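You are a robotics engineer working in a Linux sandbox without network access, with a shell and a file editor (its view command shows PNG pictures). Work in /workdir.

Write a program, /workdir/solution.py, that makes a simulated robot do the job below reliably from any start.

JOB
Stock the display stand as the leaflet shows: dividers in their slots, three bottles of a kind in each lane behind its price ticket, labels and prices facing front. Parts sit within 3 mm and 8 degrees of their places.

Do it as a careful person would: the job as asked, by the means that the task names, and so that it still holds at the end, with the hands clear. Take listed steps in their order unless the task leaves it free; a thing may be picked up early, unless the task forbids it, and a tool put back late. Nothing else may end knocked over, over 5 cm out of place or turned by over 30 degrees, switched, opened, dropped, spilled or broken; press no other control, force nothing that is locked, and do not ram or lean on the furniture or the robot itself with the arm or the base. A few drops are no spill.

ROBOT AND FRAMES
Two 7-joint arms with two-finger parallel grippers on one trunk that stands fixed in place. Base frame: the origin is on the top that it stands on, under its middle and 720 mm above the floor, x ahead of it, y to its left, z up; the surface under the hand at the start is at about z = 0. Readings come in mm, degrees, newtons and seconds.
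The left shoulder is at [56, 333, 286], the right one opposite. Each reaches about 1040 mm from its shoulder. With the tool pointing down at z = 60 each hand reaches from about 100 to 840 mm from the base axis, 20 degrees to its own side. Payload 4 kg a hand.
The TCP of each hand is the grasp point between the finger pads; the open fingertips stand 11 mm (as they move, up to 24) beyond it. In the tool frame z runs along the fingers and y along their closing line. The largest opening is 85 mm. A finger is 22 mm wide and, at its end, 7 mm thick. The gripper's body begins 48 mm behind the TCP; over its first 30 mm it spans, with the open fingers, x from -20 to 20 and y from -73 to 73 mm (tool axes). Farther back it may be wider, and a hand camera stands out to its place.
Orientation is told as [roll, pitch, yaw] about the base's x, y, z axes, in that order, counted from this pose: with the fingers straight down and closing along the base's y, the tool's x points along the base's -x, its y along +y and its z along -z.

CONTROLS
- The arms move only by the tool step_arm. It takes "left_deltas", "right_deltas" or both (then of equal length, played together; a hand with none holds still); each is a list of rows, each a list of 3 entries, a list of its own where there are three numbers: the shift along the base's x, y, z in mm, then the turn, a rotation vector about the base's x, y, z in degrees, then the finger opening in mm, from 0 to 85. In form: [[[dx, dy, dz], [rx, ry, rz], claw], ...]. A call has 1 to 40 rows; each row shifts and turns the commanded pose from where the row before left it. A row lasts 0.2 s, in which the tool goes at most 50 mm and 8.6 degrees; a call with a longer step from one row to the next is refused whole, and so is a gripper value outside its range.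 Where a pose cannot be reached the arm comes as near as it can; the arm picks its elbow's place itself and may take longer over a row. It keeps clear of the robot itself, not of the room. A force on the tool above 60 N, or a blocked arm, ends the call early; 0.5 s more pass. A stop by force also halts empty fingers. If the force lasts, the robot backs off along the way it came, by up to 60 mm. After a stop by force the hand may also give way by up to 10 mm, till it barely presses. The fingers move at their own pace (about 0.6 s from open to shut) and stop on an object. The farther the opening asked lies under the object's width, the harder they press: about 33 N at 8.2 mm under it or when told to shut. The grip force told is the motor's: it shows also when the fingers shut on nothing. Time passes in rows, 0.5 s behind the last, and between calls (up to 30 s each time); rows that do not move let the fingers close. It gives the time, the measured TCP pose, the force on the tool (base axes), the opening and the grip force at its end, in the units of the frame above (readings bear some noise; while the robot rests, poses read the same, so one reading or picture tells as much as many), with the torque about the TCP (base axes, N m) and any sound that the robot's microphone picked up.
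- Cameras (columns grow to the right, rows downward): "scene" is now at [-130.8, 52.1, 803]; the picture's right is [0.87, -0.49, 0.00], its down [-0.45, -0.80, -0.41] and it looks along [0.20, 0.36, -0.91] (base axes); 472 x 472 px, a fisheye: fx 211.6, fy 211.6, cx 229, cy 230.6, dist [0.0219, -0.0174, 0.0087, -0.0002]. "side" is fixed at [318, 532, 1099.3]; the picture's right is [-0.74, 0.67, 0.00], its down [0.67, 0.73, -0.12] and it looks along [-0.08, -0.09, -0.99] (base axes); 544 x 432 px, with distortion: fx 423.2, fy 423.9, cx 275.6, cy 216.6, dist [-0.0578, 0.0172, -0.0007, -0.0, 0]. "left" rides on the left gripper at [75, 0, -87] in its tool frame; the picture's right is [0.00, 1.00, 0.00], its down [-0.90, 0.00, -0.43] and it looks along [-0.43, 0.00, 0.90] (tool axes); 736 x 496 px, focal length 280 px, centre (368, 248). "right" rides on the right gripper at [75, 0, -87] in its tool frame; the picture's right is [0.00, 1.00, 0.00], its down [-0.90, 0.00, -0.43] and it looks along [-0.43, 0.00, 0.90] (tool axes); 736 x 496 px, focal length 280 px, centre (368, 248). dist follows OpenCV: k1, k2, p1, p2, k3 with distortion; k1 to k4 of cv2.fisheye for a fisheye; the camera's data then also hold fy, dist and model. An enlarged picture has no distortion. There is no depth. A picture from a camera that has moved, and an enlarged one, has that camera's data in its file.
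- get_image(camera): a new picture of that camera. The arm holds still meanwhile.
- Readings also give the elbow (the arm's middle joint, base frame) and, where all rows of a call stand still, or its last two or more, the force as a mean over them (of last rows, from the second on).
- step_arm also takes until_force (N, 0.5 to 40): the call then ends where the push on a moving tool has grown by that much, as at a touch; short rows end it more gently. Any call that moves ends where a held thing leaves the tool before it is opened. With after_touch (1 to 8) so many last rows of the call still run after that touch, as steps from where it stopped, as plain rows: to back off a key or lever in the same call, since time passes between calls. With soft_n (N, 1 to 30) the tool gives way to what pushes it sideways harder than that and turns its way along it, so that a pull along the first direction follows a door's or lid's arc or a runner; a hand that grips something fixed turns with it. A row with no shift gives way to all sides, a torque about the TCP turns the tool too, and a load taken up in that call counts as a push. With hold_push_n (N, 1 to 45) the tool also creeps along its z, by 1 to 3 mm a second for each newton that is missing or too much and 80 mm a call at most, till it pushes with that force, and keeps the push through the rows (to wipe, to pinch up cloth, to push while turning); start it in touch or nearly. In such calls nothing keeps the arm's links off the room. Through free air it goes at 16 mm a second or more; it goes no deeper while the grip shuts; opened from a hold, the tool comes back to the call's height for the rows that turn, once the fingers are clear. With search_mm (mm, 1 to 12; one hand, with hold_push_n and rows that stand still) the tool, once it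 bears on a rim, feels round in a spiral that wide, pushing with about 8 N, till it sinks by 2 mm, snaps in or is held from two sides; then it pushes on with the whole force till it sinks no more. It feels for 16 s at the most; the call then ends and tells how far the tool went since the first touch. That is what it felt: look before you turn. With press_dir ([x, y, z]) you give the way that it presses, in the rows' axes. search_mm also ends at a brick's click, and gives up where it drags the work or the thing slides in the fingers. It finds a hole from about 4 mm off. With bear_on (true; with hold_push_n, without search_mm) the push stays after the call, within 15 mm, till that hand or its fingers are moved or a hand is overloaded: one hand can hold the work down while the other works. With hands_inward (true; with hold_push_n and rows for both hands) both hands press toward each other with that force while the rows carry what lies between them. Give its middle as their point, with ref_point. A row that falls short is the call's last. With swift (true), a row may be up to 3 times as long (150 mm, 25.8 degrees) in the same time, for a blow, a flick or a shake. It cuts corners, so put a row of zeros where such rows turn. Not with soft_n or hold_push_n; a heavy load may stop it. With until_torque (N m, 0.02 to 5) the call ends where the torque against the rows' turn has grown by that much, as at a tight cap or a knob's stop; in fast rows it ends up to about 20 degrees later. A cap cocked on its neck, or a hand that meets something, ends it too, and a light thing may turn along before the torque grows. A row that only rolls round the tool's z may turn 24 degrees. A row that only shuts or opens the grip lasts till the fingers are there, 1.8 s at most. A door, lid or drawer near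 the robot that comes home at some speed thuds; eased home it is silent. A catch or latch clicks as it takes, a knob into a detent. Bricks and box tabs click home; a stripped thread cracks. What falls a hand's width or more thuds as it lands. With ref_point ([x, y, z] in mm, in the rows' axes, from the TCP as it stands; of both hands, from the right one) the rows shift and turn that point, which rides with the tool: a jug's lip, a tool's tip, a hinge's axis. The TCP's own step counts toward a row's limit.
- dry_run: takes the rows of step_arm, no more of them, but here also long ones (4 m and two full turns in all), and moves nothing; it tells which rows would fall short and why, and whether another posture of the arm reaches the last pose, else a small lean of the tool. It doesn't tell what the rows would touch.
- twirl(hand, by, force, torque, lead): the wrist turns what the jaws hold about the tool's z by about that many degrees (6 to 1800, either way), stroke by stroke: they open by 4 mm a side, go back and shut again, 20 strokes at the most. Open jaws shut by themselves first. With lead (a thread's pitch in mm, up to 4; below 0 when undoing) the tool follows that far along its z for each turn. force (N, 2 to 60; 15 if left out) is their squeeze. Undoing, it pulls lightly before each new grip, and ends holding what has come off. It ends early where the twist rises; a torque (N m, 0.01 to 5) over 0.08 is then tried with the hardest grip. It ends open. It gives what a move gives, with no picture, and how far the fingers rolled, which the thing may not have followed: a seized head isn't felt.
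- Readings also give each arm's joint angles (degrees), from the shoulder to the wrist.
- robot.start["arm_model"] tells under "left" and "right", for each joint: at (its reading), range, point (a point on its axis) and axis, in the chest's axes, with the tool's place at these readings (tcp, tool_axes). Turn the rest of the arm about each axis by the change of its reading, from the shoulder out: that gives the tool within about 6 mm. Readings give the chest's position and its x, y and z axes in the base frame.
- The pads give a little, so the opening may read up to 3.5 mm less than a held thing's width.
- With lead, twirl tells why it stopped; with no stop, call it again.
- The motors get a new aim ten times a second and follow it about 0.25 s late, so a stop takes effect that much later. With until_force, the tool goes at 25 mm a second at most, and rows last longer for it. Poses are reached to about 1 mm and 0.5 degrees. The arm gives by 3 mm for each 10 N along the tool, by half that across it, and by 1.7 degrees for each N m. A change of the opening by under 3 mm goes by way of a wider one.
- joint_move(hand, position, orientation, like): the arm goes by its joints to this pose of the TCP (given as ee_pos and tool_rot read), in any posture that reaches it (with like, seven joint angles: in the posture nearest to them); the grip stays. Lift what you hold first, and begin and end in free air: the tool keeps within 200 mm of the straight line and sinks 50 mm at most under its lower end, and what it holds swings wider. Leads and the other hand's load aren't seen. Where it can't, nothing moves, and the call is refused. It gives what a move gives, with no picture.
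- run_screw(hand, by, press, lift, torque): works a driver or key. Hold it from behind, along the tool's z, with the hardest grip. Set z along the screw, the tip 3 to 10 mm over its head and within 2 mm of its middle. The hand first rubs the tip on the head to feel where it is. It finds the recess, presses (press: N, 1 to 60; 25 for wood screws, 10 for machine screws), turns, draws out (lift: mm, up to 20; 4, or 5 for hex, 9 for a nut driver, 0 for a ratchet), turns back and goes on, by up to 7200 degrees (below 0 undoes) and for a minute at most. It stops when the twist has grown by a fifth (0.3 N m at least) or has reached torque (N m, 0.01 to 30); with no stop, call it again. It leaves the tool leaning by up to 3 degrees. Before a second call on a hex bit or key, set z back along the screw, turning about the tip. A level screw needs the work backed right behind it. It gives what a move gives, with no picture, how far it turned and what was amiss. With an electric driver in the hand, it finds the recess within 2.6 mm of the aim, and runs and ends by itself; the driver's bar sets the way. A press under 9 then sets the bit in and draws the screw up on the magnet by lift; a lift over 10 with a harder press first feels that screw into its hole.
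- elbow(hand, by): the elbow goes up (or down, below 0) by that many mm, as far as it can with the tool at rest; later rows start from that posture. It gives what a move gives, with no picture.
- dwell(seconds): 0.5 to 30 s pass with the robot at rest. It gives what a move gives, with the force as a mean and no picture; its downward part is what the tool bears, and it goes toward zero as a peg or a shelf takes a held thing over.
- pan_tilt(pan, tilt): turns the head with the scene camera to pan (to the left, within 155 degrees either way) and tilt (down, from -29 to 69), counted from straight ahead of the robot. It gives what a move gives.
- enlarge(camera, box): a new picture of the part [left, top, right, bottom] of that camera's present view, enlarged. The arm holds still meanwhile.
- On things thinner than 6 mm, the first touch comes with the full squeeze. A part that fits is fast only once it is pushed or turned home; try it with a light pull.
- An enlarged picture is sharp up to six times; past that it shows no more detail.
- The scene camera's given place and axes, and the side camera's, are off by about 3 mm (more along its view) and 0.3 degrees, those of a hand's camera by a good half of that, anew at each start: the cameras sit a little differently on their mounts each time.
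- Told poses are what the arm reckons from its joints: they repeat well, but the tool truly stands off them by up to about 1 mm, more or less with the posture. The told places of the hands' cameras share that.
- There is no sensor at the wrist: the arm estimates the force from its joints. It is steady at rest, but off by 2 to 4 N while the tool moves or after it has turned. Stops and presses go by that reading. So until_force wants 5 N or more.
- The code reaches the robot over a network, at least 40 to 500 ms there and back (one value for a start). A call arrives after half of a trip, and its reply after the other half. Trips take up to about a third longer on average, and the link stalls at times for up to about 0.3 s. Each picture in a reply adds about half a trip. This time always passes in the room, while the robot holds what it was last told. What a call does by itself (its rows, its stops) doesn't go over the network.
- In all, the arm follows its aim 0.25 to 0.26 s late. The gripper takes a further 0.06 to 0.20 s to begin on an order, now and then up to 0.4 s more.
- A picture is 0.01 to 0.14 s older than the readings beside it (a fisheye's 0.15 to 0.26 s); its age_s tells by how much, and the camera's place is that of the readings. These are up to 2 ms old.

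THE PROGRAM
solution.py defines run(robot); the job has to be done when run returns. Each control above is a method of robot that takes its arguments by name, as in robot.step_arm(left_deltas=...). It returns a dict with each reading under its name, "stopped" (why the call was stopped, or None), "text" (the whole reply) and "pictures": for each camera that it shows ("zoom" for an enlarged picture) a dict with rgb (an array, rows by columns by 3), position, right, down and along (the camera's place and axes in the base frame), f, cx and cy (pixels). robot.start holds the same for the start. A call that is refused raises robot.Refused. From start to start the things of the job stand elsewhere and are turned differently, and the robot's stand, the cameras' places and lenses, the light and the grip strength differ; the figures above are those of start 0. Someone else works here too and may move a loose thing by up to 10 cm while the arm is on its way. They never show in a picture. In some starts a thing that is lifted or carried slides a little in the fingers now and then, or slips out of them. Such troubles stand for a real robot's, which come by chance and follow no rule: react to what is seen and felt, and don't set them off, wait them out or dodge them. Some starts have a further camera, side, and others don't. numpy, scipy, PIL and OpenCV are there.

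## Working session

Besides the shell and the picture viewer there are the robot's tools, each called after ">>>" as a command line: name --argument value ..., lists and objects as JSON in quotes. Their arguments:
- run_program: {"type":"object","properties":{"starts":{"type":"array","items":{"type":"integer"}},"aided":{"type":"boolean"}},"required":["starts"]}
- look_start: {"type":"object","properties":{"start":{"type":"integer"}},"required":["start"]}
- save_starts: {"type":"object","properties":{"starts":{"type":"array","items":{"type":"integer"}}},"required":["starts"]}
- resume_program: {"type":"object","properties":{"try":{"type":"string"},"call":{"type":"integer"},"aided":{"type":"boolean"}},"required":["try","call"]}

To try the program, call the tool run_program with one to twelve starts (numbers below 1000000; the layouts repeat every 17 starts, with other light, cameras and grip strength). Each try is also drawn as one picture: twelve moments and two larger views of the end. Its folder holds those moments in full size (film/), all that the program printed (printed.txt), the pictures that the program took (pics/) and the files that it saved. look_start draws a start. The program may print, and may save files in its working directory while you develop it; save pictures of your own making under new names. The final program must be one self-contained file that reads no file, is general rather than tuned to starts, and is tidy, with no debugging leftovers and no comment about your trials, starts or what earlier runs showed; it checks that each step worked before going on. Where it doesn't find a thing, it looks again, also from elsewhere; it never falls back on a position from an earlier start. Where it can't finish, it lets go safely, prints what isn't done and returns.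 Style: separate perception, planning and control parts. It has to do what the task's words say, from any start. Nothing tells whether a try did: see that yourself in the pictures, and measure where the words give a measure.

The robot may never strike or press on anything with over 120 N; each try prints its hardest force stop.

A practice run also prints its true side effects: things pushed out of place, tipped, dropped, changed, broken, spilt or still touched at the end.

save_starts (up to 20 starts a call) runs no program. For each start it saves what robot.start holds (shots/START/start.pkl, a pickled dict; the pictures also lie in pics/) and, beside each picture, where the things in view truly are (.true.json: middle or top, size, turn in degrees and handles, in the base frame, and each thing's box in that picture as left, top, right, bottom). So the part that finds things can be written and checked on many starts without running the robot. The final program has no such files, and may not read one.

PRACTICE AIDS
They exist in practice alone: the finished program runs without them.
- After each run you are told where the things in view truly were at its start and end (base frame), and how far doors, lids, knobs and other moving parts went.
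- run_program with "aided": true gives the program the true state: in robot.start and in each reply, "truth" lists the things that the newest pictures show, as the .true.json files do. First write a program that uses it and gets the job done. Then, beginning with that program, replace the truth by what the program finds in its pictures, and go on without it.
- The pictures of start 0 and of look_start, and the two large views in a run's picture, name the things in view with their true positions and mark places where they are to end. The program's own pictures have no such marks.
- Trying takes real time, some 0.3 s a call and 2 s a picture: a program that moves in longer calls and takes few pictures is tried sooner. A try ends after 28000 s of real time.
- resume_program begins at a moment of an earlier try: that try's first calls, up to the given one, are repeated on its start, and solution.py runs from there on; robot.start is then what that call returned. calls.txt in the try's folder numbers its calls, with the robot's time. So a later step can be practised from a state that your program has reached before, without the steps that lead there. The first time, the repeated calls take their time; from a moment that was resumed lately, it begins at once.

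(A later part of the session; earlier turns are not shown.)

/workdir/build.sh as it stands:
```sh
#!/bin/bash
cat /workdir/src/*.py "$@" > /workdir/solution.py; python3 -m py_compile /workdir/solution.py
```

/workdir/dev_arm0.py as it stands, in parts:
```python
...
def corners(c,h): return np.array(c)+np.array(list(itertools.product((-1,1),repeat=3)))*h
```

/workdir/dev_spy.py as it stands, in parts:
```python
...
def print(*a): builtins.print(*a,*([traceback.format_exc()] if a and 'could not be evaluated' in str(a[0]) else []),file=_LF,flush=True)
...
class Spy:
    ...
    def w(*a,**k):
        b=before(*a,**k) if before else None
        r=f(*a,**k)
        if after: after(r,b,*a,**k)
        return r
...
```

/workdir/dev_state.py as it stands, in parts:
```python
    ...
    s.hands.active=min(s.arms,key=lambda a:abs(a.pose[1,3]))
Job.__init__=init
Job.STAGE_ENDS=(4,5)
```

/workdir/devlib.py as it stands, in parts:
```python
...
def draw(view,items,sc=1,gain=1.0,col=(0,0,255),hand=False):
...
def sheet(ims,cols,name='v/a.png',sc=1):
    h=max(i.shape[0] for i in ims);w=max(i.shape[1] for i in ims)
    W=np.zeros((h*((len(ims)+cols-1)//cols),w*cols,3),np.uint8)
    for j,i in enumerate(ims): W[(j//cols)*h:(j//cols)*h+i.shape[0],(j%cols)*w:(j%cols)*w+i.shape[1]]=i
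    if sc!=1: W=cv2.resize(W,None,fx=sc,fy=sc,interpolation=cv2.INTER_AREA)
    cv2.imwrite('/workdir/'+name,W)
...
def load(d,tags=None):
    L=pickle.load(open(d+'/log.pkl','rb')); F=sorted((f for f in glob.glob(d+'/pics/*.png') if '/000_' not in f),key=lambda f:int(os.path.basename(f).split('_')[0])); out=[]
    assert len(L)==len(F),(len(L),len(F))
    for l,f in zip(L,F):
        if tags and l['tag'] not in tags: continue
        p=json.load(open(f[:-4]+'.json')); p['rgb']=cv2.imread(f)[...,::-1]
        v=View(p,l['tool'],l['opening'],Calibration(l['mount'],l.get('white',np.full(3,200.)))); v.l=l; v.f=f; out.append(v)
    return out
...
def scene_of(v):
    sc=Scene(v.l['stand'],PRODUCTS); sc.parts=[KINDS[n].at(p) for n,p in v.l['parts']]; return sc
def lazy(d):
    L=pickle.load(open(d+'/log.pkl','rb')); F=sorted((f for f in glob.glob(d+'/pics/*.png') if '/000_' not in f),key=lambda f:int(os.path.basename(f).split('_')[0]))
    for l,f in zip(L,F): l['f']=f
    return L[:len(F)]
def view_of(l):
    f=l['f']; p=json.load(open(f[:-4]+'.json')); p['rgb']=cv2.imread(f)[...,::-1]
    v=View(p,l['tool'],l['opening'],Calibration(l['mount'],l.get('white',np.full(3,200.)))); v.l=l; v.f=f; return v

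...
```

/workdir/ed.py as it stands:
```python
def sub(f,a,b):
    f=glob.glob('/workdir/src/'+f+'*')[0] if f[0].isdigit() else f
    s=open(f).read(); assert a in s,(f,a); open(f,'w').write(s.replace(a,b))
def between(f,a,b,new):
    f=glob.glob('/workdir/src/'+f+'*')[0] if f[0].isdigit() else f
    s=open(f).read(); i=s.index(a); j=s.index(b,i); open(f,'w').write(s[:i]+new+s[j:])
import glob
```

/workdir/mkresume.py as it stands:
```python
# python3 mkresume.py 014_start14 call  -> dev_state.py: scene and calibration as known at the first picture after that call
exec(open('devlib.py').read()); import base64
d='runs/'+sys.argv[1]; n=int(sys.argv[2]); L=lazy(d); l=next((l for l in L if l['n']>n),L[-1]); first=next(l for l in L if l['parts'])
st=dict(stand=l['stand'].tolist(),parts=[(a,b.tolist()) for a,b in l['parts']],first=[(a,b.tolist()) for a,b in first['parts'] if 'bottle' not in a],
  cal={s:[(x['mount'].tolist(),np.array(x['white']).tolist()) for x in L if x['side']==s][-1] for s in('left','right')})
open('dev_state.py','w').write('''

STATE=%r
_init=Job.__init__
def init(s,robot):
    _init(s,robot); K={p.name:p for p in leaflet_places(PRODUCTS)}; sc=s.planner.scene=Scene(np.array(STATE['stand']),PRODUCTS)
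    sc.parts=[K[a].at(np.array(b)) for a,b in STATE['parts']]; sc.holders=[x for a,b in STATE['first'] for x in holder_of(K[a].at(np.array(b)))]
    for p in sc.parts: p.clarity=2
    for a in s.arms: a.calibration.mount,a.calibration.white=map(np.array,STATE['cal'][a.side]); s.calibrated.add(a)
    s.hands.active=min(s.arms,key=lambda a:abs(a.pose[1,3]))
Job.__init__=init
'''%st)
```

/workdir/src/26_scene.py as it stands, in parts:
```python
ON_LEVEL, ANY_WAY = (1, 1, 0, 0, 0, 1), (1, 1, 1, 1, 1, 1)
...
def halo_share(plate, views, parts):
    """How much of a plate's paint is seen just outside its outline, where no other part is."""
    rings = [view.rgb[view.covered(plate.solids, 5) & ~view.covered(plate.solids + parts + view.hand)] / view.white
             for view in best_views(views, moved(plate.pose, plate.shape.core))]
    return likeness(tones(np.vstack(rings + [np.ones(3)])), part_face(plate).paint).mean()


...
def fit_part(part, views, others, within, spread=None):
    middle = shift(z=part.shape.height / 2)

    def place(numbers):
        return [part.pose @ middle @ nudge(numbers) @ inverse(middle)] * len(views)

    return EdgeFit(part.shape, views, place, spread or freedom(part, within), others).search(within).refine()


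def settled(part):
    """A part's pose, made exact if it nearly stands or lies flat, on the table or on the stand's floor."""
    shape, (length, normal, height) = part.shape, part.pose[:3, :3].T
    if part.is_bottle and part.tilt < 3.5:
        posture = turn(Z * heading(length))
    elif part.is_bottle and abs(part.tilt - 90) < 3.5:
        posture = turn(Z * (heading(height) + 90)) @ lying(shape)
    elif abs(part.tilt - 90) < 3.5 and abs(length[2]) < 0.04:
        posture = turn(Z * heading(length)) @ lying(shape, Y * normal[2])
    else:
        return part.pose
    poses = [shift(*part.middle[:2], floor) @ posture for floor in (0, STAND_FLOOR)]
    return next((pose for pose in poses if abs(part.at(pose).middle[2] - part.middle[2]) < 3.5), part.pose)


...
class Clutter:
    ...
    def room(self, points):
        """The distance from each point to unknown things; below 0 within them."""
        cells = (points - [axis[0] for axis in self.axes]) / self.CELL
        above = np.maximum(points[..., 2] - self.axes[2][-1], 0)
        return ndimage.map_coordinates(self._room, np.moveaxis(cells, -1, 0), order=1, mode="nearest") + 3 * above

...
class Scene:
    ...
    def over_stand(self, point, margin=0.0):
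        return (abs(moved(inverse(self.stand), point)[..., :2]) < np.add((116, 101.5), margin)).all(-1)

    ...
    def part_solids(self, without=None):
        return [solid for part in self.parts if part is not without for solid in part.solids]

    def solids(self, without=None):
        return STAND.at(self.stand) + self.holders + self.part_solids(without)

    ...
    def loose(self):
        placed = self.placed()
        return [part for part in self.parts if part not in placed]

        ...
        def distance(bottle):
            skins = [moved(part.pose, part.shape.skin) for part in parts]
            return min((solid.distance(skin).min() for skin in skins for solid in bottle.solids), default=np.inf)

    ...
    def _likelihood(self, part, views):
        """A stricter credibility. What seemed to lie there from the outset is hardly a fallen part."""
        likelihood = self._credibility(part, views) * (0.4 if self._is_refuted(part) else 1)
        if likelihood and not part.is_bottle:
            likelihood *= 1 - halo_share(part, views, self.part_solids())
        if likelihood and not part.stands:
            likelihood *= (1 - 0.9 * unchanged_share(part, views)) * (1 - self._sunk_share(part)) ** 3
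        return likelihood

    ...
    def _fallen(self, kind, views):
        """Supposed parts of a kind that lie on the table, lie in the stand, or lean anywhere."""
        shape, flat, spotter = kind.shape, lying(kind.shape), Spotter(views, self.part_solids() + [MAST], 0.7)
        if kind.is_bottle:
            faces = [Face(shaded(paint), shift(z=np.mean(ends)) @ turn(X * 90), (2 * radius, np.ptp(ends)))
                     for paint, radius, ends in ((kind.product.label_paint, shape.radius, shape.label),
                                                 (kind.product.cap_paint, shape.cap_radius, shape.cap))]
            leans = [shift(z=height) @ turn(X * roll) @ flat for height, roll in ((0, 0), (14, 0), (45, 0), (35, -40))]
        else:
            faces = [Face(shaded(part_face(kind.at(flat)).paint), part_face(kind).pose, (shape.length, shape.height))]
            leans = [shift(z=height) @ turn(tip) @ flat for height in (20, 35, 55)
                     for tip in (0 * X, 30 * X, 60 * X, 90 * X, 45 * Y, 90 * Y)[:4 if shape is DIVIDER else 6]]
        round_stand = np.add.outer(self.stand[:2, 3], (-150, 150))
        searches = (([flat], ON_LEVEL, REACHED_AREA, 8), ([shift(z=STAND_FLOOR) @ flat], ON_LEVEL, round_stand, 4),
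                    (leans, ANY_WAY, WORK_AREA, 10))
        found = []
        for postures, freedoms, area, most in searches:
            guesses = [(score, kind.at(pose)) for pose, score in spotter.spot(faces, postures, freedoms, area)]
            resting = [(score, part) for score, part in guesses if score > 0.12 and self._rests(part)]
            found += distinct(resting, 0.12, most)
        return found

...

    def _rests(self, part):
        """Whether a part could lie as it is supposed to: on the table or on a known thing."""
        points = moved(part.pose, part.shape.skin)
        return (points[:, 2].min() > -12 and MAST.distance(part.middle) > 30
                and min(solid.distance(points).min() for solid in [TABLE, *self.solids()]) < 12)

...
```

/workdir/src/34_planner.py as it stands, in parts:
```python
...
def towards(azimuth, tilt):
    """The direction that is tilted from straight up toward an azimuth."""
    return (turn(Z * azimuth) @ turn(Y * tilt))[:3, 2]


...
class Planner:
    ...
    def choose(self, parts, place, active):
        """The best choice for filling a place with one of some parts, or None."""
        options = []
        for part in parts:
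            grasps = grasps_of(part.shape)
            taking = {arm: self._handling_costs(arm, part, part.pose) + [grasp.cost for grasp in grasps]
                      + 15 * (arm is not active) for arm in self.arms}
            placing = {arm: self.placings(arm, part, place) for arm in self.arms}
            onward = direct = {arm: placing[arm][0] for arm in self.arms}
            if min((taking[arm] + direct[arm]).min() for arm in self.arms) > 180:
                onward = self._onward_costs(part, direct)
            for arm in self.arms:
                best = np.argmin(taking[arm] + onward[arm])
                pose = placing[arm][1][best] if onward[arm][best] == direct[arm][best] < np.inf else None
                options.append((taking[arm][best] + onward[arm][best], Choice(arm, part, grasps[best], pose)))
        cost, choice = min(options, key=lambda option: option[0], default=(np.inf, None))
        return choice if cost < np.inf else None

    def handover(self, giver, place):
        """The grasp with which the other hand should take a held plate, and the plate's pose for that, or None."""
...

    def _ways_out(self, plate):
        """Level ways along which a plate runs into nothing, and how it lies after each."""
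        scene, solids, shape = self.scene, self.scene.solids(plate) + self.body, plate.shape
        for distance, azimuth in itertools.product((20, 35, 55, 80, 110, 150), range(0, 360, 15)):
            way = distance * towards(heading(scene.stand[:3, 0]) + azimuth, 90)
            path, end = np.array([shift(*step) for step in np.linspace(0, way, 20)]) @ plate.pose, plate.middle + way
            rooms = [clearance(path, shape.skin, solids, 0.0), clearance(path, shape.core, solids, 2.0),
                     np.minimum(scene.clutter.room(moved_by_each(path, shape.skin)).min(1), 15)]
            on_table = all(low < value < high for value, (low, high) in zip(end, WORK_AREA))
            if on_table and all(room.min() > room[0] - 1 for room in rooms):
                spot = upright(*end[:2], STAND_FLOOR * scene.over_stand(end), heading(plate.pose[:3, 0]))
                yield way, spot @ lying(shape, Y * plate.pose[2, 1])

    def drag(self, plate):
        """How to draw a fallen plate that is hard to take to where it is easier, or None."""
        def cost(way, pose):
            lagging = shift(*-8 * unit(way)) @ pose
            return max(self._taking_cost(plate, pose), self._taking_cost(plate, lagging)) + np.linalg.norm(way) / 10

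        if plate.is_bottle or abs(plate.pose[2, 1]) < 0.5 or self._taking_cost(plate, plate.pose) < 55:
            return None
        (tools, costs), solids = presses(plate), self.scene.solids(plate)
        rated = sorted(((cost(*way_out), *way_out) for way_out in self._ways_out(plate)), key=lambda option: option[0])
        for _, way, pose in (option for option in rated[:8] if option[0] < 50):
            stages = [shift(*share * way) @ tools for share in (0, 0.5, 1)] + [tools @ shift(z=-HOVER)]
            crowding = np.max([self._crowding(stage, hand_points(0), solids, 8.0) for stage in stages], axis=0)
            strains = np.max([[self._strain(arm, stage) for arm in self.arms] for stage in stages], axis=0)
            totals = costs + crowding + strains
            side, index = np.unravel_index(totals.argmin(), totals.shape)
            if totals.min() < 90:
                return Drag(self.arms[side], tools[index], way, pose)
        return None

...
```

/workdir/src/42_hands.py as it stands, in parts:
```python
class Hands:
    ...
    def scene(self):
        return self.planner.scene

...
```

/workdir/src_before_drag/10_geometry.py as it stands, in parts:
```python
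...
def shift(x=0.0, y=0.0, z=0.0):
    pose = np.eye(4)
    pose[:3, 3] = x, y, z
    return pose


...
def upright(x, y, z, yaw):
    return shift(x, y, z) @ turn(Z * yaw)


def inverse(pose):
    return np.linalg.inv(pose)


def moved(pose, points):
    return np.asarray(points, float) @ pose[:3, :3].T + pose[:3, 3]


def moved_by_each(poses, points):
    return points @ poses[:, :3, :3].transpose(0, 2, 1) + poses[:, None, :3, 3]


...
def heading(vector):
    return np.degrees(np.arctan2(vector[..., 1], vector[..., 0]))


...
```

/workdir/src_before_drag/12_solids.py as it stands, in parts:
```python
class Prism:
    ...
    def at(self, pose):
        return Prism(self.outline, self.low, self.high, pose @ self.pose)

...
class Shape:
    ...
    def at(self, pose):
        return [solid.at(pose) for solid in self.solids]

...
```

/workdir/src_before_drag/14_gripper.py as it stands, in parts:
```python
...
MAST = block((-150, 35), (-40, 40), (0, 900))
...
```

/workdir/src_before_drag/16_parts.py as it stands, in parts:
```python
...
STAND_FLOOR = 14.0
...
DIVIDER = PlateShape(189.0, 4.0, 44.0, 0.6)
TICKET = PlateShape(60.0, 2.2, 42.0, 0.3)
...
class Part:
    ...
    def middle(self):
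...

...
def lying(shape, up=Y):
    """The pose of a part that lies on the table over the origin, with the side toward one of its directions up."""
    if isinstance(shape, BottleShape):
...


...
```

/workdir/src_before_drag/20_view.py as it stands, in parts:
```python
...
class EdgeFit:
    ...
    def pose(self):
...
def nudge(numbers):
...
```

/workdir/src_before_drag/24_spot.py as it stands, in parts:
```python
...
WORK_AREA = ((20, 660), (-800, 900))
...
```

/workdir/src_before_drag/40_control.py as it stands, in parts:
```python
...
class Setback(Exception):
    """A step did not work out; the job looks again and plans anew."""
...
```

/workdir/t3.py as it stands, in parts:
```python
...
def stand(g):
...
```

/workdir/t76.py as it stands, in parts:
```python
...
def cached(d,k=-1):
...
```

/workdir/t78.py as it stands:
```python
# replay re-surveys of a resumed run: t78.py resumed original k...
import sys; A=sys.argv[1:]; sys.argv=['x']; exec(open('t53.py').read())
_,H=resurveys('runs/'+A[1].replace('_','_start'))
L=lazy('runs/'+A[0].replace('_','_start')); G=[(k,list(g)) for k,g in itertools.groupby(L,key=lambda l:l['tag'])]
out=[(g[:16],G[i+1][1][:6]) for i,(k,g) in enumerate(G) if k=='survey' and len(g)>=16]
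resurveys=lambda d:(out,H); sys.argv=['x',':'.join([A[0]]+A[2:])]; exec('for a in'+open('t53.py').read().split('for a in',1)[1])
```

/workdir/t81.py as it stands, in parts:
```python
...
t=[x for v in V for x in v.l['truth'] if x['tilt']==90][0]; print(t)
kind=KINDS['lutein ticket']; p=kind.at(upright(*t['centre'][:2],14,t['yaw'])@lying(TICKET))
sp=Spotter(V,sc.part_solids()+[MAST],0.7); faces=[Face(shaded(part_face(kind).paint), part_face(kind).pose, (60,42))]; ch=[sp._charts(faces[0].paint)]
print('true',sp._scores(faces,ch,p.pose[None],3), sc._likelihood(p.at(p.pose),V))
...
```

```bash
cd /workdir && tail -n 13 /tmp/bash_jobs.1000/90daeddd9b4c/stdout; sed -i 's/part_face(kind).paint/part_face(p).paint/' t81.py; python3 t81.py | head -12; python3 - <<'EOF'
import pickle,glob,numpy as np,os
for f in sorted(glob.glob('feat/*.pkl')):
    o=[]
    for g in (f.replace('feat','feat0'),f):
        T,R=pickle.load(open(g,'rb')); t=[t for t in T if 'ticket' in t['name'] and 10<t['tilt']<170][0]
        e=[(np.linalg.norm(c['middle']-t['centre']),c['r']) for c in R if 'ticket' in c['name']]
        o.append(' '.join('%.2f'%max([r for x,r in e if lo<=x<hi]+[0]) for lo,hi in((0,6),(6,60),(60,9999))))
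    print(f[5:-4],t['centre'],*o,sep=' | ')
EOF
```

```text
r [22  0  1  0  0] 30_330_0:iro:2:15
halo3 [22  0  1  0  0] 30_330_0:iro:2:6
rel [22  0  1  0  0] 30_330_0:iro:2:6
rel3 [22  0  1  0  0] 30_330_0:iro:2:6
rel1_3 [22  0  1  0  0] 30_330_0:iro:2:6
ex8 [22  0  1  0  0] 30_330_0:iro:2:6
ex81 [22  0  1  0  0] 30_330_0:iro:2:6
ex81_6 [22  0  1  0  0] 30_330_0:iro:2:6
expl [22  0  1  0  0] 30_330_0:iro:2:6
diff [22  0  1  0  0] 30_330_0:iro:2:6
sup2 [22  0  1  0  0] 30_330_0:iro:2:15
sup3 [22  0  1  0  0] 30_330_0:iro:2:6
area [22  0  1  0  0] 30_330_0:iro:2:15
{'name': 'price ticket', 'centre': [297.0, 16.0, 15.0], 'size': [60.0, 2.0, 42.0], 'yaw': -8.0, 'tilt': 90, 'foot_top_z': [14.0, 16.0]}
true [0.52] 0.3349183139593281
0.53 [-0.  1.  0.] 1
0.53 [-1.  1.  0.] 1
0.53 [-1.  0.  0.] 0
0.53 [-1.  0.  0.] 1
0.53 [1. 0. 0.] -1
0.53 [0. 1. 0.] -1
0.52 [-1.  1.  0.] -1
0.52 [0. 0. 0.] 0
0.45 [ 0. -1.  0.] -66
0.45 [-0. -1.  0.] -66
025_start200_0 | [201.0, 20.0, 1.0] | 0.50 0.25 0.15 | 0.49 0.28 0.15
025_start200_1 | [200.0, 34.0, 1.0] | 0.47 0.44 0.29 | 0.47 0.45 0.24
025_start201_0 | [159.0, -73.0, 30.0] | 0.46 0.22 0.23 | 0.47 0.24 0.23
025_start201_1 | [159.0, -73.0, 30.0] | 0.45 0.22 0.22 | 0.45 0.25 0.22
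025_start203_1 | [117.0, -25.0, 1.0] | 0.48 0.31 0.00 | 0.47 0.26 0.00
025_start203_2 | [117.0, -25.0, 1.0] | 0.49 0.26 0.20 | 0.49 0.30 0.20
025_start205_0 | [226.0, 23.0, 1.0] | 0.43 0.24 0.00 | 0.48 0.28 0.00
025_start205_1 | [226.0, 23.0, 1.0] | 0.41 0.25 0.00 | 0.42 0.26 0.00
025_start205_2 | [297.0, 16.0, 15.0] | 0.00 0.29 0.08 | 0.43 0.23 0.00
025_start205_3 | [297.0, 16.0, 15.0] | 0.00 0.26 0.08 | 0.44 0.20 0.00
025_start206_0 | [143.0, 217.0, 1.0] | 0.47 0.22 0.00 | 0.49 0.31 0.00
025_start206_1 | [143.0, 217.0, 1.0] | 0.46 0.24 0.00 | 0.45 0.21 0.00
025_start209_2 | [197.0, 186.0, 43.0] | 0.47 0.02 0.23 | 0.48 0.22 0.23
025_start209_3 | [197.0, 186.0, 43.0] | 0.52 0.22 0.38 | 0.53 0.13 0.38
026_start225_0 | [319.0, -133.0, 15.0] | 0.37 0.18 0.00 | 0.40 0.22 0.00
027_start237_0 | [513.0, -300.0, 1.0] | 0.52 0.26 0.00 | 0.52 0.34 0.00
030_start320_4 | [145.0, -152.0, 1.0] | 0.52 0.20 0.00 | 0.52 0.24 0.00
030_start326_1 | [217.0, 294.0, 1.0] | 0.43 0.26 0.00 | 0.43 0.23 0.00
030_start326_2 | [425.0, 179.0, 1.0] | 0.40 0.18 0.03 | 0.41 0.17 0.00
030_start328_1 | [189.0, -8.0, 1.0] | 0.50 0.38 0.09 | 0.56 0.28 0.00
030_start328_2 | [188.0, -10.0, 1.0] | 0.53 0.26 0.07 | 0.58 0.24 0.00
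030_start330_0 | [296.0, 302.0, 27.0] | 0.22 0.29 0.19 | 0.00 0.32 0.19
030_start330_1 | [296.0, 302.0, 27.0] | 0.56 0.41 0.00 | 0.57 0.34 0.00
```

```bash
cd /workdir; cat > e4.py <<'EOF'
exec(open('ed.py').read())
sub('26','''                    (leans, ANY_WAY, WORK_AREA, 10))
''','''                    (leans, ANY_WAY, WORK_AREA, 10), (leans, ANY_WAY, round_stand, 4))
''')
sub('26','''            likelihood *= 1 - halo_share(part, views, self.part_solids())
''','''            likelihood *= (1 - halo_share(part, views, self.part_solids())) ** (2 if part.product else 1)
''')
sub('26','''        """Whether a part could lie as it is supposed to: on the table or on a known thing."""
        points = moved(part.pose, part.shape.skin)
        return (points[:, 2].min() > -12 and MAST.distance(part.middle) > 30
''','''        """Whether a part could lie as it is supposed to: on the table or on a known thing."""
        points = moved(part.pose, part.shape.skin)
        return (points[:, 2].min() > -12 and MAST.distance(part.middle) > 30 and not self._crosses_divider(part)
''')
sub('26','''    def _rests(self, part):''','''    def _crosses_divider(self, part):
        """Whether a supposed ticket would pass through a divider, well under its top edge."""
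        for divider in self.parts if part.shape is TICKET else ():
            x, y, z = moved(inverse(divider.pose) @ part.pose, TICKET.skin).T
            beside = y[(abs(x) < DIVIDER.length / 2 - 8) & (z > -5)]
            if divider.shape is DIVIDER and z.max() < DIVIDER.height - 5 and (beside > 0).any() and (beside < 0).any():
                return True
        return False

    def _rests(self, part):''')
EOF
python3 e4.py; export OMP_NUM_THREADS=1 OPENBLAS_NUM_THREADS=1;  (I=1 N=4 python3 t53.py 030_330 025_201:0 025_209:3 > o1.txt 2>&1 & I=1 N=4 python3 t78.py 032_330 030_330 0 1 2 3 > o2.txt 2>&1; wait); cut -c1-200 o1.txt o2.txt
```

```text
030_330 0 34s missing [] TRUE [('price ticket', [296.0, 302.0, 27.0], 90)]
   * 0.22 iron ticket [293. 303.  22.] [-3.   0.7 -5.2] 86/90
     0.21 iron ticket [293. 303.  21.] [-2.7  0.9 -6. ] 87/90
     0.21 iron ticket [293. 303.  22.] [-3.4  1.  -5.3] 88/90
     0.18 iron ticket [293. 303.  22.] [-3.   1.1 -4.9] 90/90
030_330 1 36s missing [] TRUE [('price ticket', [296.0, 302.0, 27.0], 90)]
   * 0.55 iron ticket [296. 300.  27.] [-0.3 -2.4  0.3] 89/90
     0.55 iron ticket [296. 300.  27.] [-0.2 -2.4  0.4] 90/90
     0.55 iron ticket [296. 300.  28.] [-0.2 -2.2  0.5] 91/90
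     0.28 iron ticket [294. 300.  25.] [-1.9 -2.1 -1.5] 91/90
025_201 0 35s missing [] TRUE [('price ticket', [159.0, -73.0, 30.0], 90)]
   * 0.47 iron ticket [158. -73.  28.] [-0.8 -0.4 -1.6] 89/90
     0.46 iron ticket [158. -73.  28.] [-0.8 -0.3 -1.6] 91/90
     0.22 iron ticket [168. -66.  38.] [9.3 6.5 8.3] 173/90
     0.20 iron ticket [ 334. -255.   29.] [  21.2 -110.2   -7. ] 0/0
025_209 3 54s missing [] TRUE [('price ticket', [197.0, 186.0, 43.0], 12)]
   * 0.51 iron ticket [197. 187.  40.] [-0.5  1.2 -3.3] 12/12
     0.51 iron ticket [197. 187.  40.] [-0.5  1.2 -3.3] 167/12
     0.34 iron ticket [203. -94.   4.] [ 16.1  27.7 -25.2] 0/4
   * 0.27 fish oil ticket [ 189. -122.   29.] [ 2.3 -0.5 -0.1] 0/4
032_330 0 36s missing [] TRUE [('price ticket', [296.0, 302.0, 27.0], 90)]
   * 0.34 iron ticket [293. 302.  28.] [-2.8 -0.4  0.6] 88/90
     0.34 iron ticket [293. 302.  27.] [-2.9 -0.4  0.4] 88/90
     0.32 iron ticket [293. 302.  28.] [-2.7  0.   1. ] 90/90
     0.17 iron ticket [287. 308.  36.] [-8.7  5.7  9.3] 107/90
032_330 1 35s missing [] TRUE [('price ticket', [296.0, 302.0, 27.0], 89)]
   * 0.41 iron ticket [295. 300.  30.] [-1.  -2.4  3. ] 89/89
     0.39 iron ticket [294. 300.  28.] [-1.8 -2.2  1.4] 89/89
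     0.38 iron ticket [294. 300.  29.] [-1.6 -2.1  1.7] 88/89
     0.38 iron ticket [294. 300.  29.] [-1.6 -2.   1.7] 92/89
032_330 2 35s missing [] TRUE [('price ticket', [296.0, 302.0, 27.0], 89)]
   * 0.40 iron ticket [295. 300.  30.] [-1.3 -2.4  2.9] 87/89
     0.37 iron ticket [294. 300.  28.] [-2.  -2.   0.9] 88/89
     0.36 iron ticket [294. 300.  28.] [-2.1 -1.9  0.8] 92/89
     0.21 iron ticket [292. 301.  24.] [-3.7 -1.4 -2.8] 108/89
032_330 3 35s missing [] TRUE [('price ticket', [296.0, 302.0, 27.0], 89)]
   * 0.36 iron ticket [294. 300.  27.] [-2.1 -1.7 -0. ] 88/89
     0.23 iron ticket [293. 301.  26.] [-2.7 -1.3 -1.1] 88/89
     0.22 iron ticket [294. 300.  28.] [-2.3 -2.3  0.7] 116/89
     0.16 iron ticket [292. 301.  24.] [-3.8 -0.6 -2.8] 121/89
```

```bash
cd /workdir && sed -i "s/^Job.__init__=init$/Job.__init__=init; View.compare=lambda *a:None/" mkresume.py && python3 mkresume.py 030_start330 285 && echo "Job.STAGE_ENDS=(4,5)" >> dev_state.py && ./build.sh dev_spy.py dev_state.py; tail -3 dev_state.py | cut -c1-100
```

```text
    s.hands.active=min(s.arms,key=lambda a:abs(a.pose[1,3]))
Job.__init__=init; View.compare=lambda *a:None
Job.STAGE_ENDS=(4,5)
```

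>>> resume_program --try "030_start330" --call 285 --aided true

```text
start 330: the program ran to its end; ended at 1313 s after 271 calls; force stops 0; side effects: none; picture: runs/033_start330/film.png
truly, at the start (base frame, mm): display stand middle [368.0, 358.0, 37.0], turned -95.0 degrees; lane divider middle [403.0, 133.0, 30.0], turned -109.0 degrees; lane divider middle [392.0, 99.0, 30.0], turned -109.0 degrees; lane divider middle [380.0, 65.0, 30.0], turned -109.0 degrees; lane divider middle [368.0, 31.0, 30.0], turned -109.0 degrees; price ticket middle [150.0, 56.0, 29.0], turned -71.0 degrees; price ticket middle [94.0, 223.0, 29.0], turned -71.0 degrees; price ticket middle [122.0, 139.0, 29.0], turned -71.0 degrees; sealed lutein bottle middle [132.0, 494.0, 51.0], turned -42.0 degrees; sealed iron bottle middle [117.0, 600.0, 57.0], turned 179.0 degrees; sealed fish oil bottle middle [233.0, 707.0, 47.0], turned -67.0 degrees; sealed fish oil bottle middle [323.0, 540.0, 47.0], turned -125.0 degrees; sealed lutein bottle middle [317.0, 620.0, 51.0], turned 0.0 degrees; sealed iron bottle middle [325.0, 714.0, 57.0], turned -79.0 degrees; sealed iron bottle middle [428.0, 541.0, 57.0], turned -40.0 degrees; sealed fish oil bottle middle [429.0, 634.0, 47.0], turned -172.0 degrees
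truly, at the end (base frame, mm): display stand middle [340.0, 286.0, 37.0], turned -80.0 degrees; lane divider middle [350.0, 254.0, 36.0], turned -80.0 degrees; lane divider middle [361.0, 186.0, 36.0], turned -80.0 degrees; lane divider middle [338.0, 321.0, 36.0], turned -80.0 degrees; lane divider middle [326.0, 387.0, 36.0], turned 100.0 degrees; price ticket middle [305.0, 201.0, 15.0], turned 10.0 degrees; price ticket middle [94.0, 223.0, 29.0], turned -71.0 degrees; price ticket middle [123.0, 139.0, 29.0], turned -71.0 degrees; sealed iron bottle middle [117.0, 600.0, 57.0], turned 179.0 degrees; sealed fish oil bottle middle [233.0, 707.0, 47.0], turned -67.0 degrees; sealed fish oil bottle middle [323.0, 540.0, 47.0], turned -125.0 degrees; sealed lutein bottle middle [317.0, 620.0, 51.0], turned 0.0 degrees; sealed iron bottle middle [325.0, 714.0, 57.0], turned -79.0 degrees; sealed iron bottle middle [428.0, 541.0, 57.0], turned -40.0 degrees; sealed fish oil bottle middle [429.0, 634.0, 47.0], turned -172.0 degrees; sealed lutein bottle middle [443.0, 721.0, 51.0], turned -144.0 degrees
```

```bash
cd /workdir && cut -c1-170 runs/033_start330/log.txt | grep -v -E " jm |ticket 10 clar|^   true|^INSP" | head -60
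```

```text
survey [38 637s cpu1]
surveyed [47 649s cpu36] [] 
      TRUE price ticket [296.0, 302.0, 27.0] tilt 90
== [47 649s cpu36] iron ticket 4
Setback: no iron ticket is in reach
survey [84 760s cpu38]
surveyed [93 776s cpu73] [] 
      iron ticket [296. 300.  28.] terr [-0.2 -2.3  0.8] yaw 0 tilt 90/90 
      TRUE price ticket [296.0, 302.0, 27.0] tilt 90
== [93 776s cpu73] iron ticket 4
   measure True iron ticket 1 [ 0.2  4.3 -0.5] sup 0.99 terr [-0.   2.   0.3] yaw 0 tilt 90/90
   measure True iron ticket 2 [-1.6 -0.1 -1.8] sup 0.83 terr [-1.6  1.9 -1.5] yaw 0 tilt 89/90
   DRAG [102 830s cpu79] iron ticket right [294. 304.  26.] [ -10. -110.    0.]
   ! 106 ["stopped in row 15 (right hand): the force on the tool changed by as much as was asked; the commanded pose now lies on the row's li"]
   ! 107 ["stopped in row 5 (right hand): the force on the tool changed by as much as was asked; the commanded pose now lies on the row's lin"]
   dragged [109 858s cpu79] joints allow a turn about the tool's z of: [230.0, -190.0] chest position: [0.0, -0.1, 285.7] chest axes: [[1.0, 0.0, 0.0001], [0.0, 1.0, 0.00
   measure False iron ticket 1 [0. 0. 0.] sup 0.23 terr [-20.2  -6.7 -13.9] yaw -15 tilt 90/90
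Setback: the iron ticket is not where it was
survey [149 948s cpu79]
surveyed [158 966s cpu119] [] 
      iron ticket [304. 199.  16.] terr [-0.5 -1.9  0.7] yaw -1 tilt 88/90 
      TRUE price ticket [305.0, 201.0, 15.0] tilt 90
== [158 966s cpu119] iron ticket 4
   measure True iron ticket 1 [-1.  -0.2 -0.6] sup 0.80 terr [-1.5 -2.   0.1] yaw -1 tilt 90/90
   measure False iron ticket 2 [0. 0. 0.] sup 0.29 terr [-1.5 -2.   0.1] yaw -1 tilt 90/90
Setback: the iron ticket is not where it was
survey [203 1107s cpu123]
surveyed [212 1120s cpu162] [] 
      iron ticket [ 75. 987.   1.] terr [-19.1 763.6 -27.9] yaw -19 tilt 90/0 
      TRUE price ticket [305.0, 201.0, 15.0] tilt 90
== [212 1120s cpu162] iron ticket 4
   can_take True left iron ticket [ 75. 987.   1.] g57 w60/70 lean90 regrasp twist 3.9
   measure False iron ticket 1 [0. 0. 0.] sup 0.48 terr [-19.1 763.6 -27.9] yaw -19 tilt 90/0
Setback: the iron ticket is not where it was
survey [254 1248s cpu163]
surveyed [263 1261s cpu202] [] 
      iron ticket [304. 201.  15.] terr [-1.2  0.3  0.1] yaw 180 tilt 90/90 
      TRUE price ticket [305.0, 201.0, 15.0] tilt 90
== [263 1261s cpu202] iron ticket 4
   measure True iron ticket 1 [-0.5 -0.2  0. ] sup 0.97 terr [-1.7  0.1  0.1] yaw 180 tilt 90/90
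   measure False iron ticket 2 [0. 0. 0.] sup 0.00 terr [-1.7  0.1  0.1] yaw 180 tilt 90/90
Setback: the iron ticket is not where it was
Not done: iron ticket, lutein ticket, fish oil ticket, iron bottle, lutein bottle, fish oil bottle, iron bottle, lutein bottle, fish oil bottle, iron bottle, lutein bottl
END [271 1313s cpu204]
```

```bash
cd /workdir; sed -n '/^class EdgeMatch/,/^class EdgeFit/p' src/20_view.py; cat > t82.py <<'EOF'
exec(open('devlib.py').read())
L=[l for l in lazy('runs/033_start330') if l['tag']=='examine' and (160<l['n']<170 or l['n']>263)]; ims=[]
for a,b in (L[:2],L[2:]):
    V=[view_of(a),view_of(b)]; sc=scene_of(V[1]); p=next(p for p in sc.parts if p.name=='iron ticket'); o=sc.solids(p)
    f=fit_part(p,V,o,10); print(p.middle,p.at(f.pose).middle,f.support,f.count)
    ims+=[draw(v,[(TICKET,f.pose)]) for v in V]
sheet(ims,2,sc=.7)
EOF
python3 t82.py
```

```text
class EdgeMatch:
    """The edges of a shape at a supposed pose, and the contrast across each of them in one picture."""

    STEP = 0.5

    def __init__(self, view, shape, pose, others, window, most=1500):
        edges = shape.edges(moved(inverse(pose), view.eye))
        edges = edges[view.shows(moved(pose, edges[:, :3]), others)]
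        edges = edges[np.linspace(0, len(edges) - 1, min(len(edges), most)).astype(int)]
        self.view, self.points, self.count = view, edges[:, :3], len(edges)
        self.scale = view.focal / np.linalg.norm(moved(pose, self.points) - view.eye, axis=1)
        self.pixels = view.project(moved(pose, self.points))
        tangents = view.project(moved(pose, self.points + 0.1 * edges[:, 3:])) - self.pixels
        self.lengths = np.minimum(np.linalg.norm(tangents, axis=1) / (0.1 * self.scale), 1)
        self.normals = unit(tangents) @ [[0, 1], [-1, 0]]
        self.steps = int(max(window * self.scale.max(initial=0), 2) / self.STEP) + 2
        self.contrast = np.zeros((self.count, 2 * self.steps + 1))
        if self.count:
            offsets = np.arange(-self.steps - 1, self.steps + 2) * self.STEP
            lines = self.pixels[:, None] + offsets[:, None] * self.normals[:, None]
            colours = np.mean([view.colours_at(lines + k * unit(tangents)[:, None]) for k in range(-2, 3)], axis=0)
            self.contrast = np.linalg.norm(colours[:, 2:] - colours[:, :-2], axis=-1)

    def offsets(self, pose):
        """How many pixels each edge moves across itself when the shape takes another pose."""
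        return dot(self.view.project(moved(pose, self.points)) - self.pixels, self.normals)

    def appeal(self, blur):
        """How much like an edge the picture is at each step across each edge, widened by blur mm."""
        excess = np.maximum(self.contrast - 2, 0)
        appeal = self.lengths[:, None] * excess / (excess + 15)
        width = blur * self.scale.mean() / self.STEP
        appeal = ndimage.maximum_filter1d(appeal, 2 * int(width / 2) + 1, axis=1)
        return ndimage.gaussian_filter1d(appeal, width / 2 + 0.01, axis=1)

    def nearest(self, window):
        """The offset of the likeliest picture edge within window mm of each edge, and its weight."""
        before, here, after = self.contrast[:, :-2], self.contrast[:, 1:-1], self.contrast[:, 2:]
        offsets = np.arange(1 - self.steps, self.steps) * self.STEP
        nearness = np.maximum(1 - (offsets / np.maximum(window * self.scale, 1.6)[:, None]) ** 2, 0)
        merit = ((here >= before) & (here > after)) * np.sqrt(here) * nearness
        best = np.arange(self.count), merit.argmax(1)
        peak = 0.5 * (after - before)[best] / np.maximum((2 * here - before - after)[best], 1e-6)
        weights = (merit[best] > 0) * np.clip((here[best] - 3) / 8, 0, 1) * self.lengths
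        return offsets[best[1]] + np.clip(peak, -1, 1) * self.STEP, weights


class EdgeFit:
[303.49 198.96  15.1 ] [303.94 199.02  15.41] 0.3554239874686652 83.90554491856878
[303.27 201.06  15.1 ] [303.62 204.38  19.6 ] 0.6665514682079936 350.03741658284923
```

View /workdir/v/a.png

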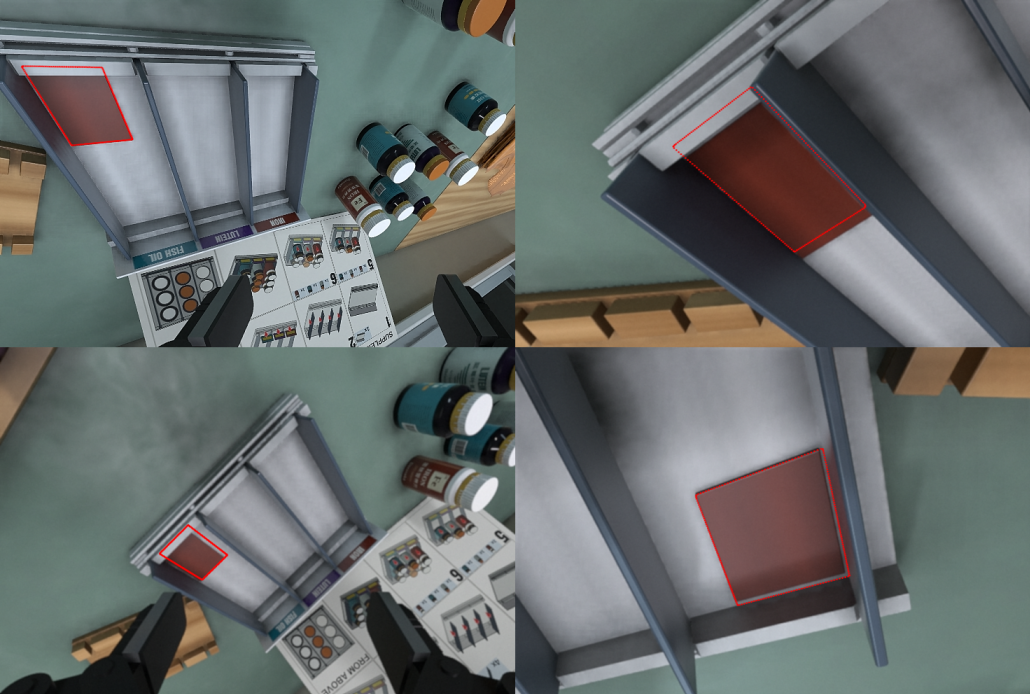

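```bash
cd /workdir && cat > e5.py <<'EOF'
exec(open('ed.py').read())
sub('26','''    middle = shift(z=part.shape.height / 2)

    def place(numbers):
        return [part.pose @ middle @ nudge(numbers) @ inverse(middle)] * len(views)
''','''    middle, lowest = shift(z=part.shape.height / 2), moved(part.pose, part.shape.corners)[:, 2].min()
    others = [solid for solid in others if part.stands or solid.corners[:, 2].max() > lowest + 5]

    def place(numbers):
        return [part.pose @ middle @ nudge(numbers) @ inverse(middle)] * len(views)
''')
between('34','''    def _ways_out(''','''    def drag(''','''    def _slides_freely(self, plate, way):
        """Whether a plate can go a level way without coming nearer to anything that is close to it."""
        path = np.array([shift(*step) for step in np.linspace(0, way, 30)]) @ plate.pose
        skin, core = moved_by_each(path, plate.shape.skin), moved_by_each(path, plate.shape.core)
        rooms = [np.minimum(self.scene.clutter.room(skin).min(1), 15)]
        for solid in self.scene.solids(plate) + self.body:
            if solid.distance(plate.middle) < np.linalg.norm(way) + plate.shape.length:
                rooms += [np.minimum(solid.distance(skin).min(1), 0), np.minimum(solid.distance(core).min(1), 6)]
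        return all(room.min() > room[0] - 0.8 for room in rooms)

    def _ways_out(self, plate):
        """Level ways along which a plate can slide, and how it lies after each."""
        for distance, azimuth in itertools.product((20, 35, 55, 80, 110, 150), range(0, 360, 15)):
            way = distance * towards(heading(self.scene.stand[:3, 0]) + azimuth, 90)
            end = plate.middle + way
            if all(low < value < high for value, (low, high) in zip(end, WORK_AREA)) and self._slides_freely(plate, way):
                spot = upright(*end[:2], STAND_FLOOR * self.scene.over_stand(end), heading(plate.pose[:3, 0]))
                yield way, spot @ lying(plate.shape, Y * plate.pose[2, 1])

''')
sub('50','''                return choice
        raise Setback(f"no {place.name} is in reach")''','''                return choice
        self.scene.refuted += [part.at(part.pose) for part in parts]
        raise Setback(f"no {place.name} is in reach")''')
EOF
python3 e5.py; python3 t82.py; python3 t76.py 030_330 030_332; python3 t77.py 030_330 030_332; cat > t83.py <<'EOF'
import sys; sys.argv[0]='x'; exec(open('t76.py').read())
arms,pl,sc=cached('030_330'); p=next(p for p in sc.loose() if p.name=='iron ticket'); P=p.pose; g=np.random.default_rng(0)
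for i in range(10):
    p.pose=P@shift(z=21)@nudge(g.normal(size=6)*2)@shift(z=-21); t=time.time()
    print([(w@sc.stand[:3,:3]).round()[:2].astype(int).tolist() for w,_ in pl._ways_out(p)],round(time.time()-t,1))
EOF
python3 t83.py
```

```text
[303.49 198.96  15.1 ] [304.52 199.03  15.88] 0.7111688460901269 138.35002061978872
[303.27 201.06  15.1 ] [304.35 200.19  19.58] 0.8187917943849019 351.4775969322276
030_330 [('lutein ticket', [95.0, 220.0, 29.0], 0), ('fish oil ticket', [124.0, 138.0, 29.0], 0), ('iron ticket', [293.0, 300.0, 28.0], 89)]
    [14. 14.  0.] [inf inf]
    [10. 17.  0.] [inf inf]
    [ 5. 19.  0.] [inf inf]
    [ 0. 20.  0.] [inf inf]
    [-5. 19.  0.] [inf inf]
    [ 9. 34.  0.] [inf inf]
    [ 0. 35.  0.] [inf inf]
    [14. 53.  0.] [30. 16.]
    [ 0. 55.  0.] [29. 23.]
    [ 0. 80.  0.] [27. 23.]
    [  0. 110.   0.] [inf inf]
030_332 [('iron ticket', [206.0, -345.0, 29.0], 0), ('lutein ticket', [186.0, -170.0, 29.0], 0), ('fish oil ticket', [199.0, -256.0, 29.0], 0), ('divider', [302.0, -136.0, 2.0], 90)]
    [ 5. 19.  0.] [inf inf]
    [-0. 20.  0.] [inf inf]
    [-0. 35.  0.] [inf inf]
    [-0. 55.  0.] [17. 17.]
    [-0. 80.  0.] [0. 1.]
    [ -0. 110.   0.] [0. 1.]
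    [ -0. 150.   0.] [0. 1.]
[(44.0, np.float64(1.7)), (44.0, np.float64(1.9))]
[(42.0, np.float64(1.6)), (42.0, np.float64(1.8)), (60.0, np.float64(2.5)), (60.0, np.float64(2.8))]
030_330 iron ticket [293. 300.  28.] cost [22. 67.] drag None 0s
030_330 iron ticket [293. 300.  28.] cost [22. 67.] drag None 0s
030_330 iron ticket [293. 300.  28.] cost [122.  67.] drag ('right', array([14., 53.,  0.]), array([15., -1., 21.]), array([ 0.,  0., -1.])) 3s
030_332 divider [ 302. -136.    2.] cost [inf inf] drag ('left', array([-0., 80.,  0.]), array([ 0.,  0., 26.]), array([ 0.,  0., -1.])) 4s
[[14, 14], [10, 17], [5, 19], [0, 20], [-5, 19], [9, 34], [0, 35], [14, 53], [0, 55], [0, 80], [0, 110]] 1.3
[[17, 10], [14, 14], [10, 17], [5, 19], [0, 20], [18, 30], [9, 34], [0, 35], [14, 53], [0, 55], [0, 80], [0, 110]] 1.3
[[17, 10], [14, 14], [10, 17], [5, 19], [0, 20], [18, 30], [9, 34], [0, 35], [14, 53], [0, 55], [0, 80], [0, 110]] 1.3
[[14, 14], [10, 17], [5, 19], [0, 20], [9, 34], [0, 35], [14, 53], [0, 55], [0, 80], [0, 110]] 1.3
[[17, 10], [14, 14], [10, 17], [5, 19], [0, 20], [18, 30], [9, 34], [0, 35], [14, 53], [0, 55], [0, 80], [0, 110]] 1.3
[[17, 10], [14, 14], [10, 17], [5, 19], [0, 20], [-5, 19], [18, 30], [9, 34], [0, 35], [14, 53], [0, 55], [0, 80], [0, 110]] 1.3
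[[14, 14], [10, 17], [5, 19], [0, 20], [-5, 19], [9, 34], [0, 35], [14, 53], [0, 55], [0, 80], [0, 110]] 1.3
[[14, 14], [10, 17], [5, 19], [0, 20], [-5, 19], [9, 34], [0, 35], [14, 53], [0, 55], [0, 80], [0, 110]] 1.3
[[14, 14], [10, 17], [5, 19], [0, 20], [-5, 19], [9, 34], [0, 35], [14, 53], [0, 55], [0, 80], [0, 110]] 1.3
[[14, 14], [10, 17], [5, 19], [0, 20], [-5, 19], [9, 34], [0, 35], [14, 53], [0, 55], [0, 80], [0, 110]] 1.3
```

```bash
cd /workdir && grep -n "_slides_freely" src/34_planner.py | head -3 && cat > t82.py <<'EOF'
exec(open('devlib.py').read())
L=[l for l in lazy('runs/033_start330') if l['tag']=='examine' and (160<l['n']<170 or l['n']>263)]; ims=[]
for a,b in (L[:2],L[2:]):
    V=[view_of(a),view_of(b)]; sc=scene_of(V[1]); p=next(p for p in sc.parts if p.name=='iron ticket'); o=sc.solids(p)
    for spread in (None,(3.3,0.4,3.3,0.3,4.5,0.3)):
        f=fit_part(p,V,o,10,spread); print(p.middle,p.at(f.pose).middle,'normal',f.pose[:3,1],round(f.support,2),round(f.count))
EOF
python3 t82.py
```

```text
181:    def _slides_freely(self, plate, way):
196:            if all(low < value < high for value, (low, high) in zip(end, WORK_AREA)) and self._slides_freely(plate, way):
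[303.49 198.96  15.1 ] [304.52 199.03  15.88] normal [-0.01  0.    1.  ] 0.71 138
[303.49 198.96  15.1 ] [305.24 199.11  15.12] normal [-0.  0.  1.] 0.71 138
[303.27 201.06  15.1 ] [304.35 200.19  19.58] normal [-0.02 -0.    1.  ] 0.82 351
[303.27 201.06  15.1 ] [301.19 199.31  15.01] normal [ 0. -0.  1.] 0.49 295
```

```bash
cd /workdir && cat > e6.py <<'EOF'
exec(open('ed.py').read())
sub('26','''    elif abs(part.tilt - 90) < 3.5 and abs(length[2]) < 0.04:''','''    elif not part.is_bottle and abs(part.tilt - 90) < 6.5 and abs(length[2]) * shape.length < 7:''')
sub('26','''    return next((pose for pose in poses if abs(part.at(pose).middle[2] - part.middle[2]) < 3.5), part.pose)''',
'''    slack = 3.5 if part.is_bottle else 6.0
    return next((pose for pose in poses if abs(part.at(pose).middle[2] - part.middle[2]) < slack), part.pose)''')
sub('34','''            if all(low < value < high for value, (low, high) in zip(end, WORK_AREA)) and self._slides_freely(plate, way):
''','''            on_table = all(low < value < high for value, (low, high) in zip(end, WORK_AREA))
            if on_table and self._slides_freely(plate, way):
''')
EOF
python3 e6.py; ./build.sh; python3 lint.py; ./build.sh dev_spy.py dev_state.py
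```

```text
2663 lines; 0 >120; 0 >130; max 120
```

>>> resume_program --try "030_start330" --call 285 --aided true

```text
start 330: the program ran to its end; ended at 1412 s after 307 calls; force stops 0; side effects: none; picture: runs/034_start330/film.png
truly, at the start (base frame, mm): display stand middle [368.0, 358.0, 37.0], turned -95.0 degrees; lane divider middle [403.0, 133.0, 30.0], turned -109.0 degrees; lane divider middle [392.0, 99.0, 30.0], turned -109.0 degrees; lane divider middle [380.0, 65.0, 30.0], turned -109.0 degrees; lane divider middle [368.0, 31.0, 30.0], turned -109.0 degrees; price ticket middle [150.0, 56.0, 29.0], turned -71.0 degrees; price ticket middle [94.0, 223.0, 29.0], turned -71.0 degrees; price ticket middle [122.0, 139.0, 29.0], turned -71.0 degrees; sealed lutein bottle middle [132.0, 494.0, 51.0], turned -42.0 degrees; sealed iron bottle middle [117.0, 600.0, 57.0], turned 179.0 degrees; sealed fish oil bottle middle [233.0, 707.0, 47.0], turned -67.0 degrees; sealed fish oil bottle middle [323.0, 540.0, 47.0], turned -125.0 degrees; sealed lutein bottle middle [317.0, 620.0, 51.0], turned 0.0 degrees; sealed iron bottle middle [325.0, 714.0, 57.0], turned -79.0 degrees; sealed iron bottle middle [428.0, 541.0, 57.0], turned -40.0 degrees; sealed fish oil bottle middle [429.0, 634.0, 47.0], turned -172.0 degrees
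truly, at the end (base frame, mm): display stand middle [368.0, 358.0, 37.0], turned -95.0 degrees; lane divider middle [370.0, 323.0, 36.0], turned -95.0 degrees; lane divider middle [363.0, 256.0, 36.0], turned -95.0 degrees; lane divider middle [375.0, 392.0, 36.0], turned -95.0 degrees; lane divider middle [381.0, 459.0, 36.0], turned 85.0 degrees; price ticket middle [301.0, 300.0, 26.0], turned -5.0 degrees; price ticket middle [94.0, 223.0, 29.0], turned -71.0 degrees; price ticket middle [123.0, 139.0, 29.0], turned -71.0 degrees; sealed iron bottle middle [117.0, 600.0, 57.0], turned 179.0 degrees; sealed fish oil bottle middle [233.0, 707.0, 47.0], turned -67.0 degrees; sealed fish oil bottle middle [323.0, 540.0, 47.0], turned -125.0 degrees; sealed lutein bottle middle [317.0, 620.0, 51.0], turned 0.0 degrees; sealed iron bottle middle [325.0, 714.0, 57.0], turned -79.0 degrees; sealed iron bottle middle [428.0, 541.0, 57.0], turned -40.0 degrees; sealed fish oil bottle middle [429.0, 634.0, 47.0], turned -172.0 degrees; sealed lutein bottle middle [443.0, 721.0, 51.0], turned -144.0 degrees
```

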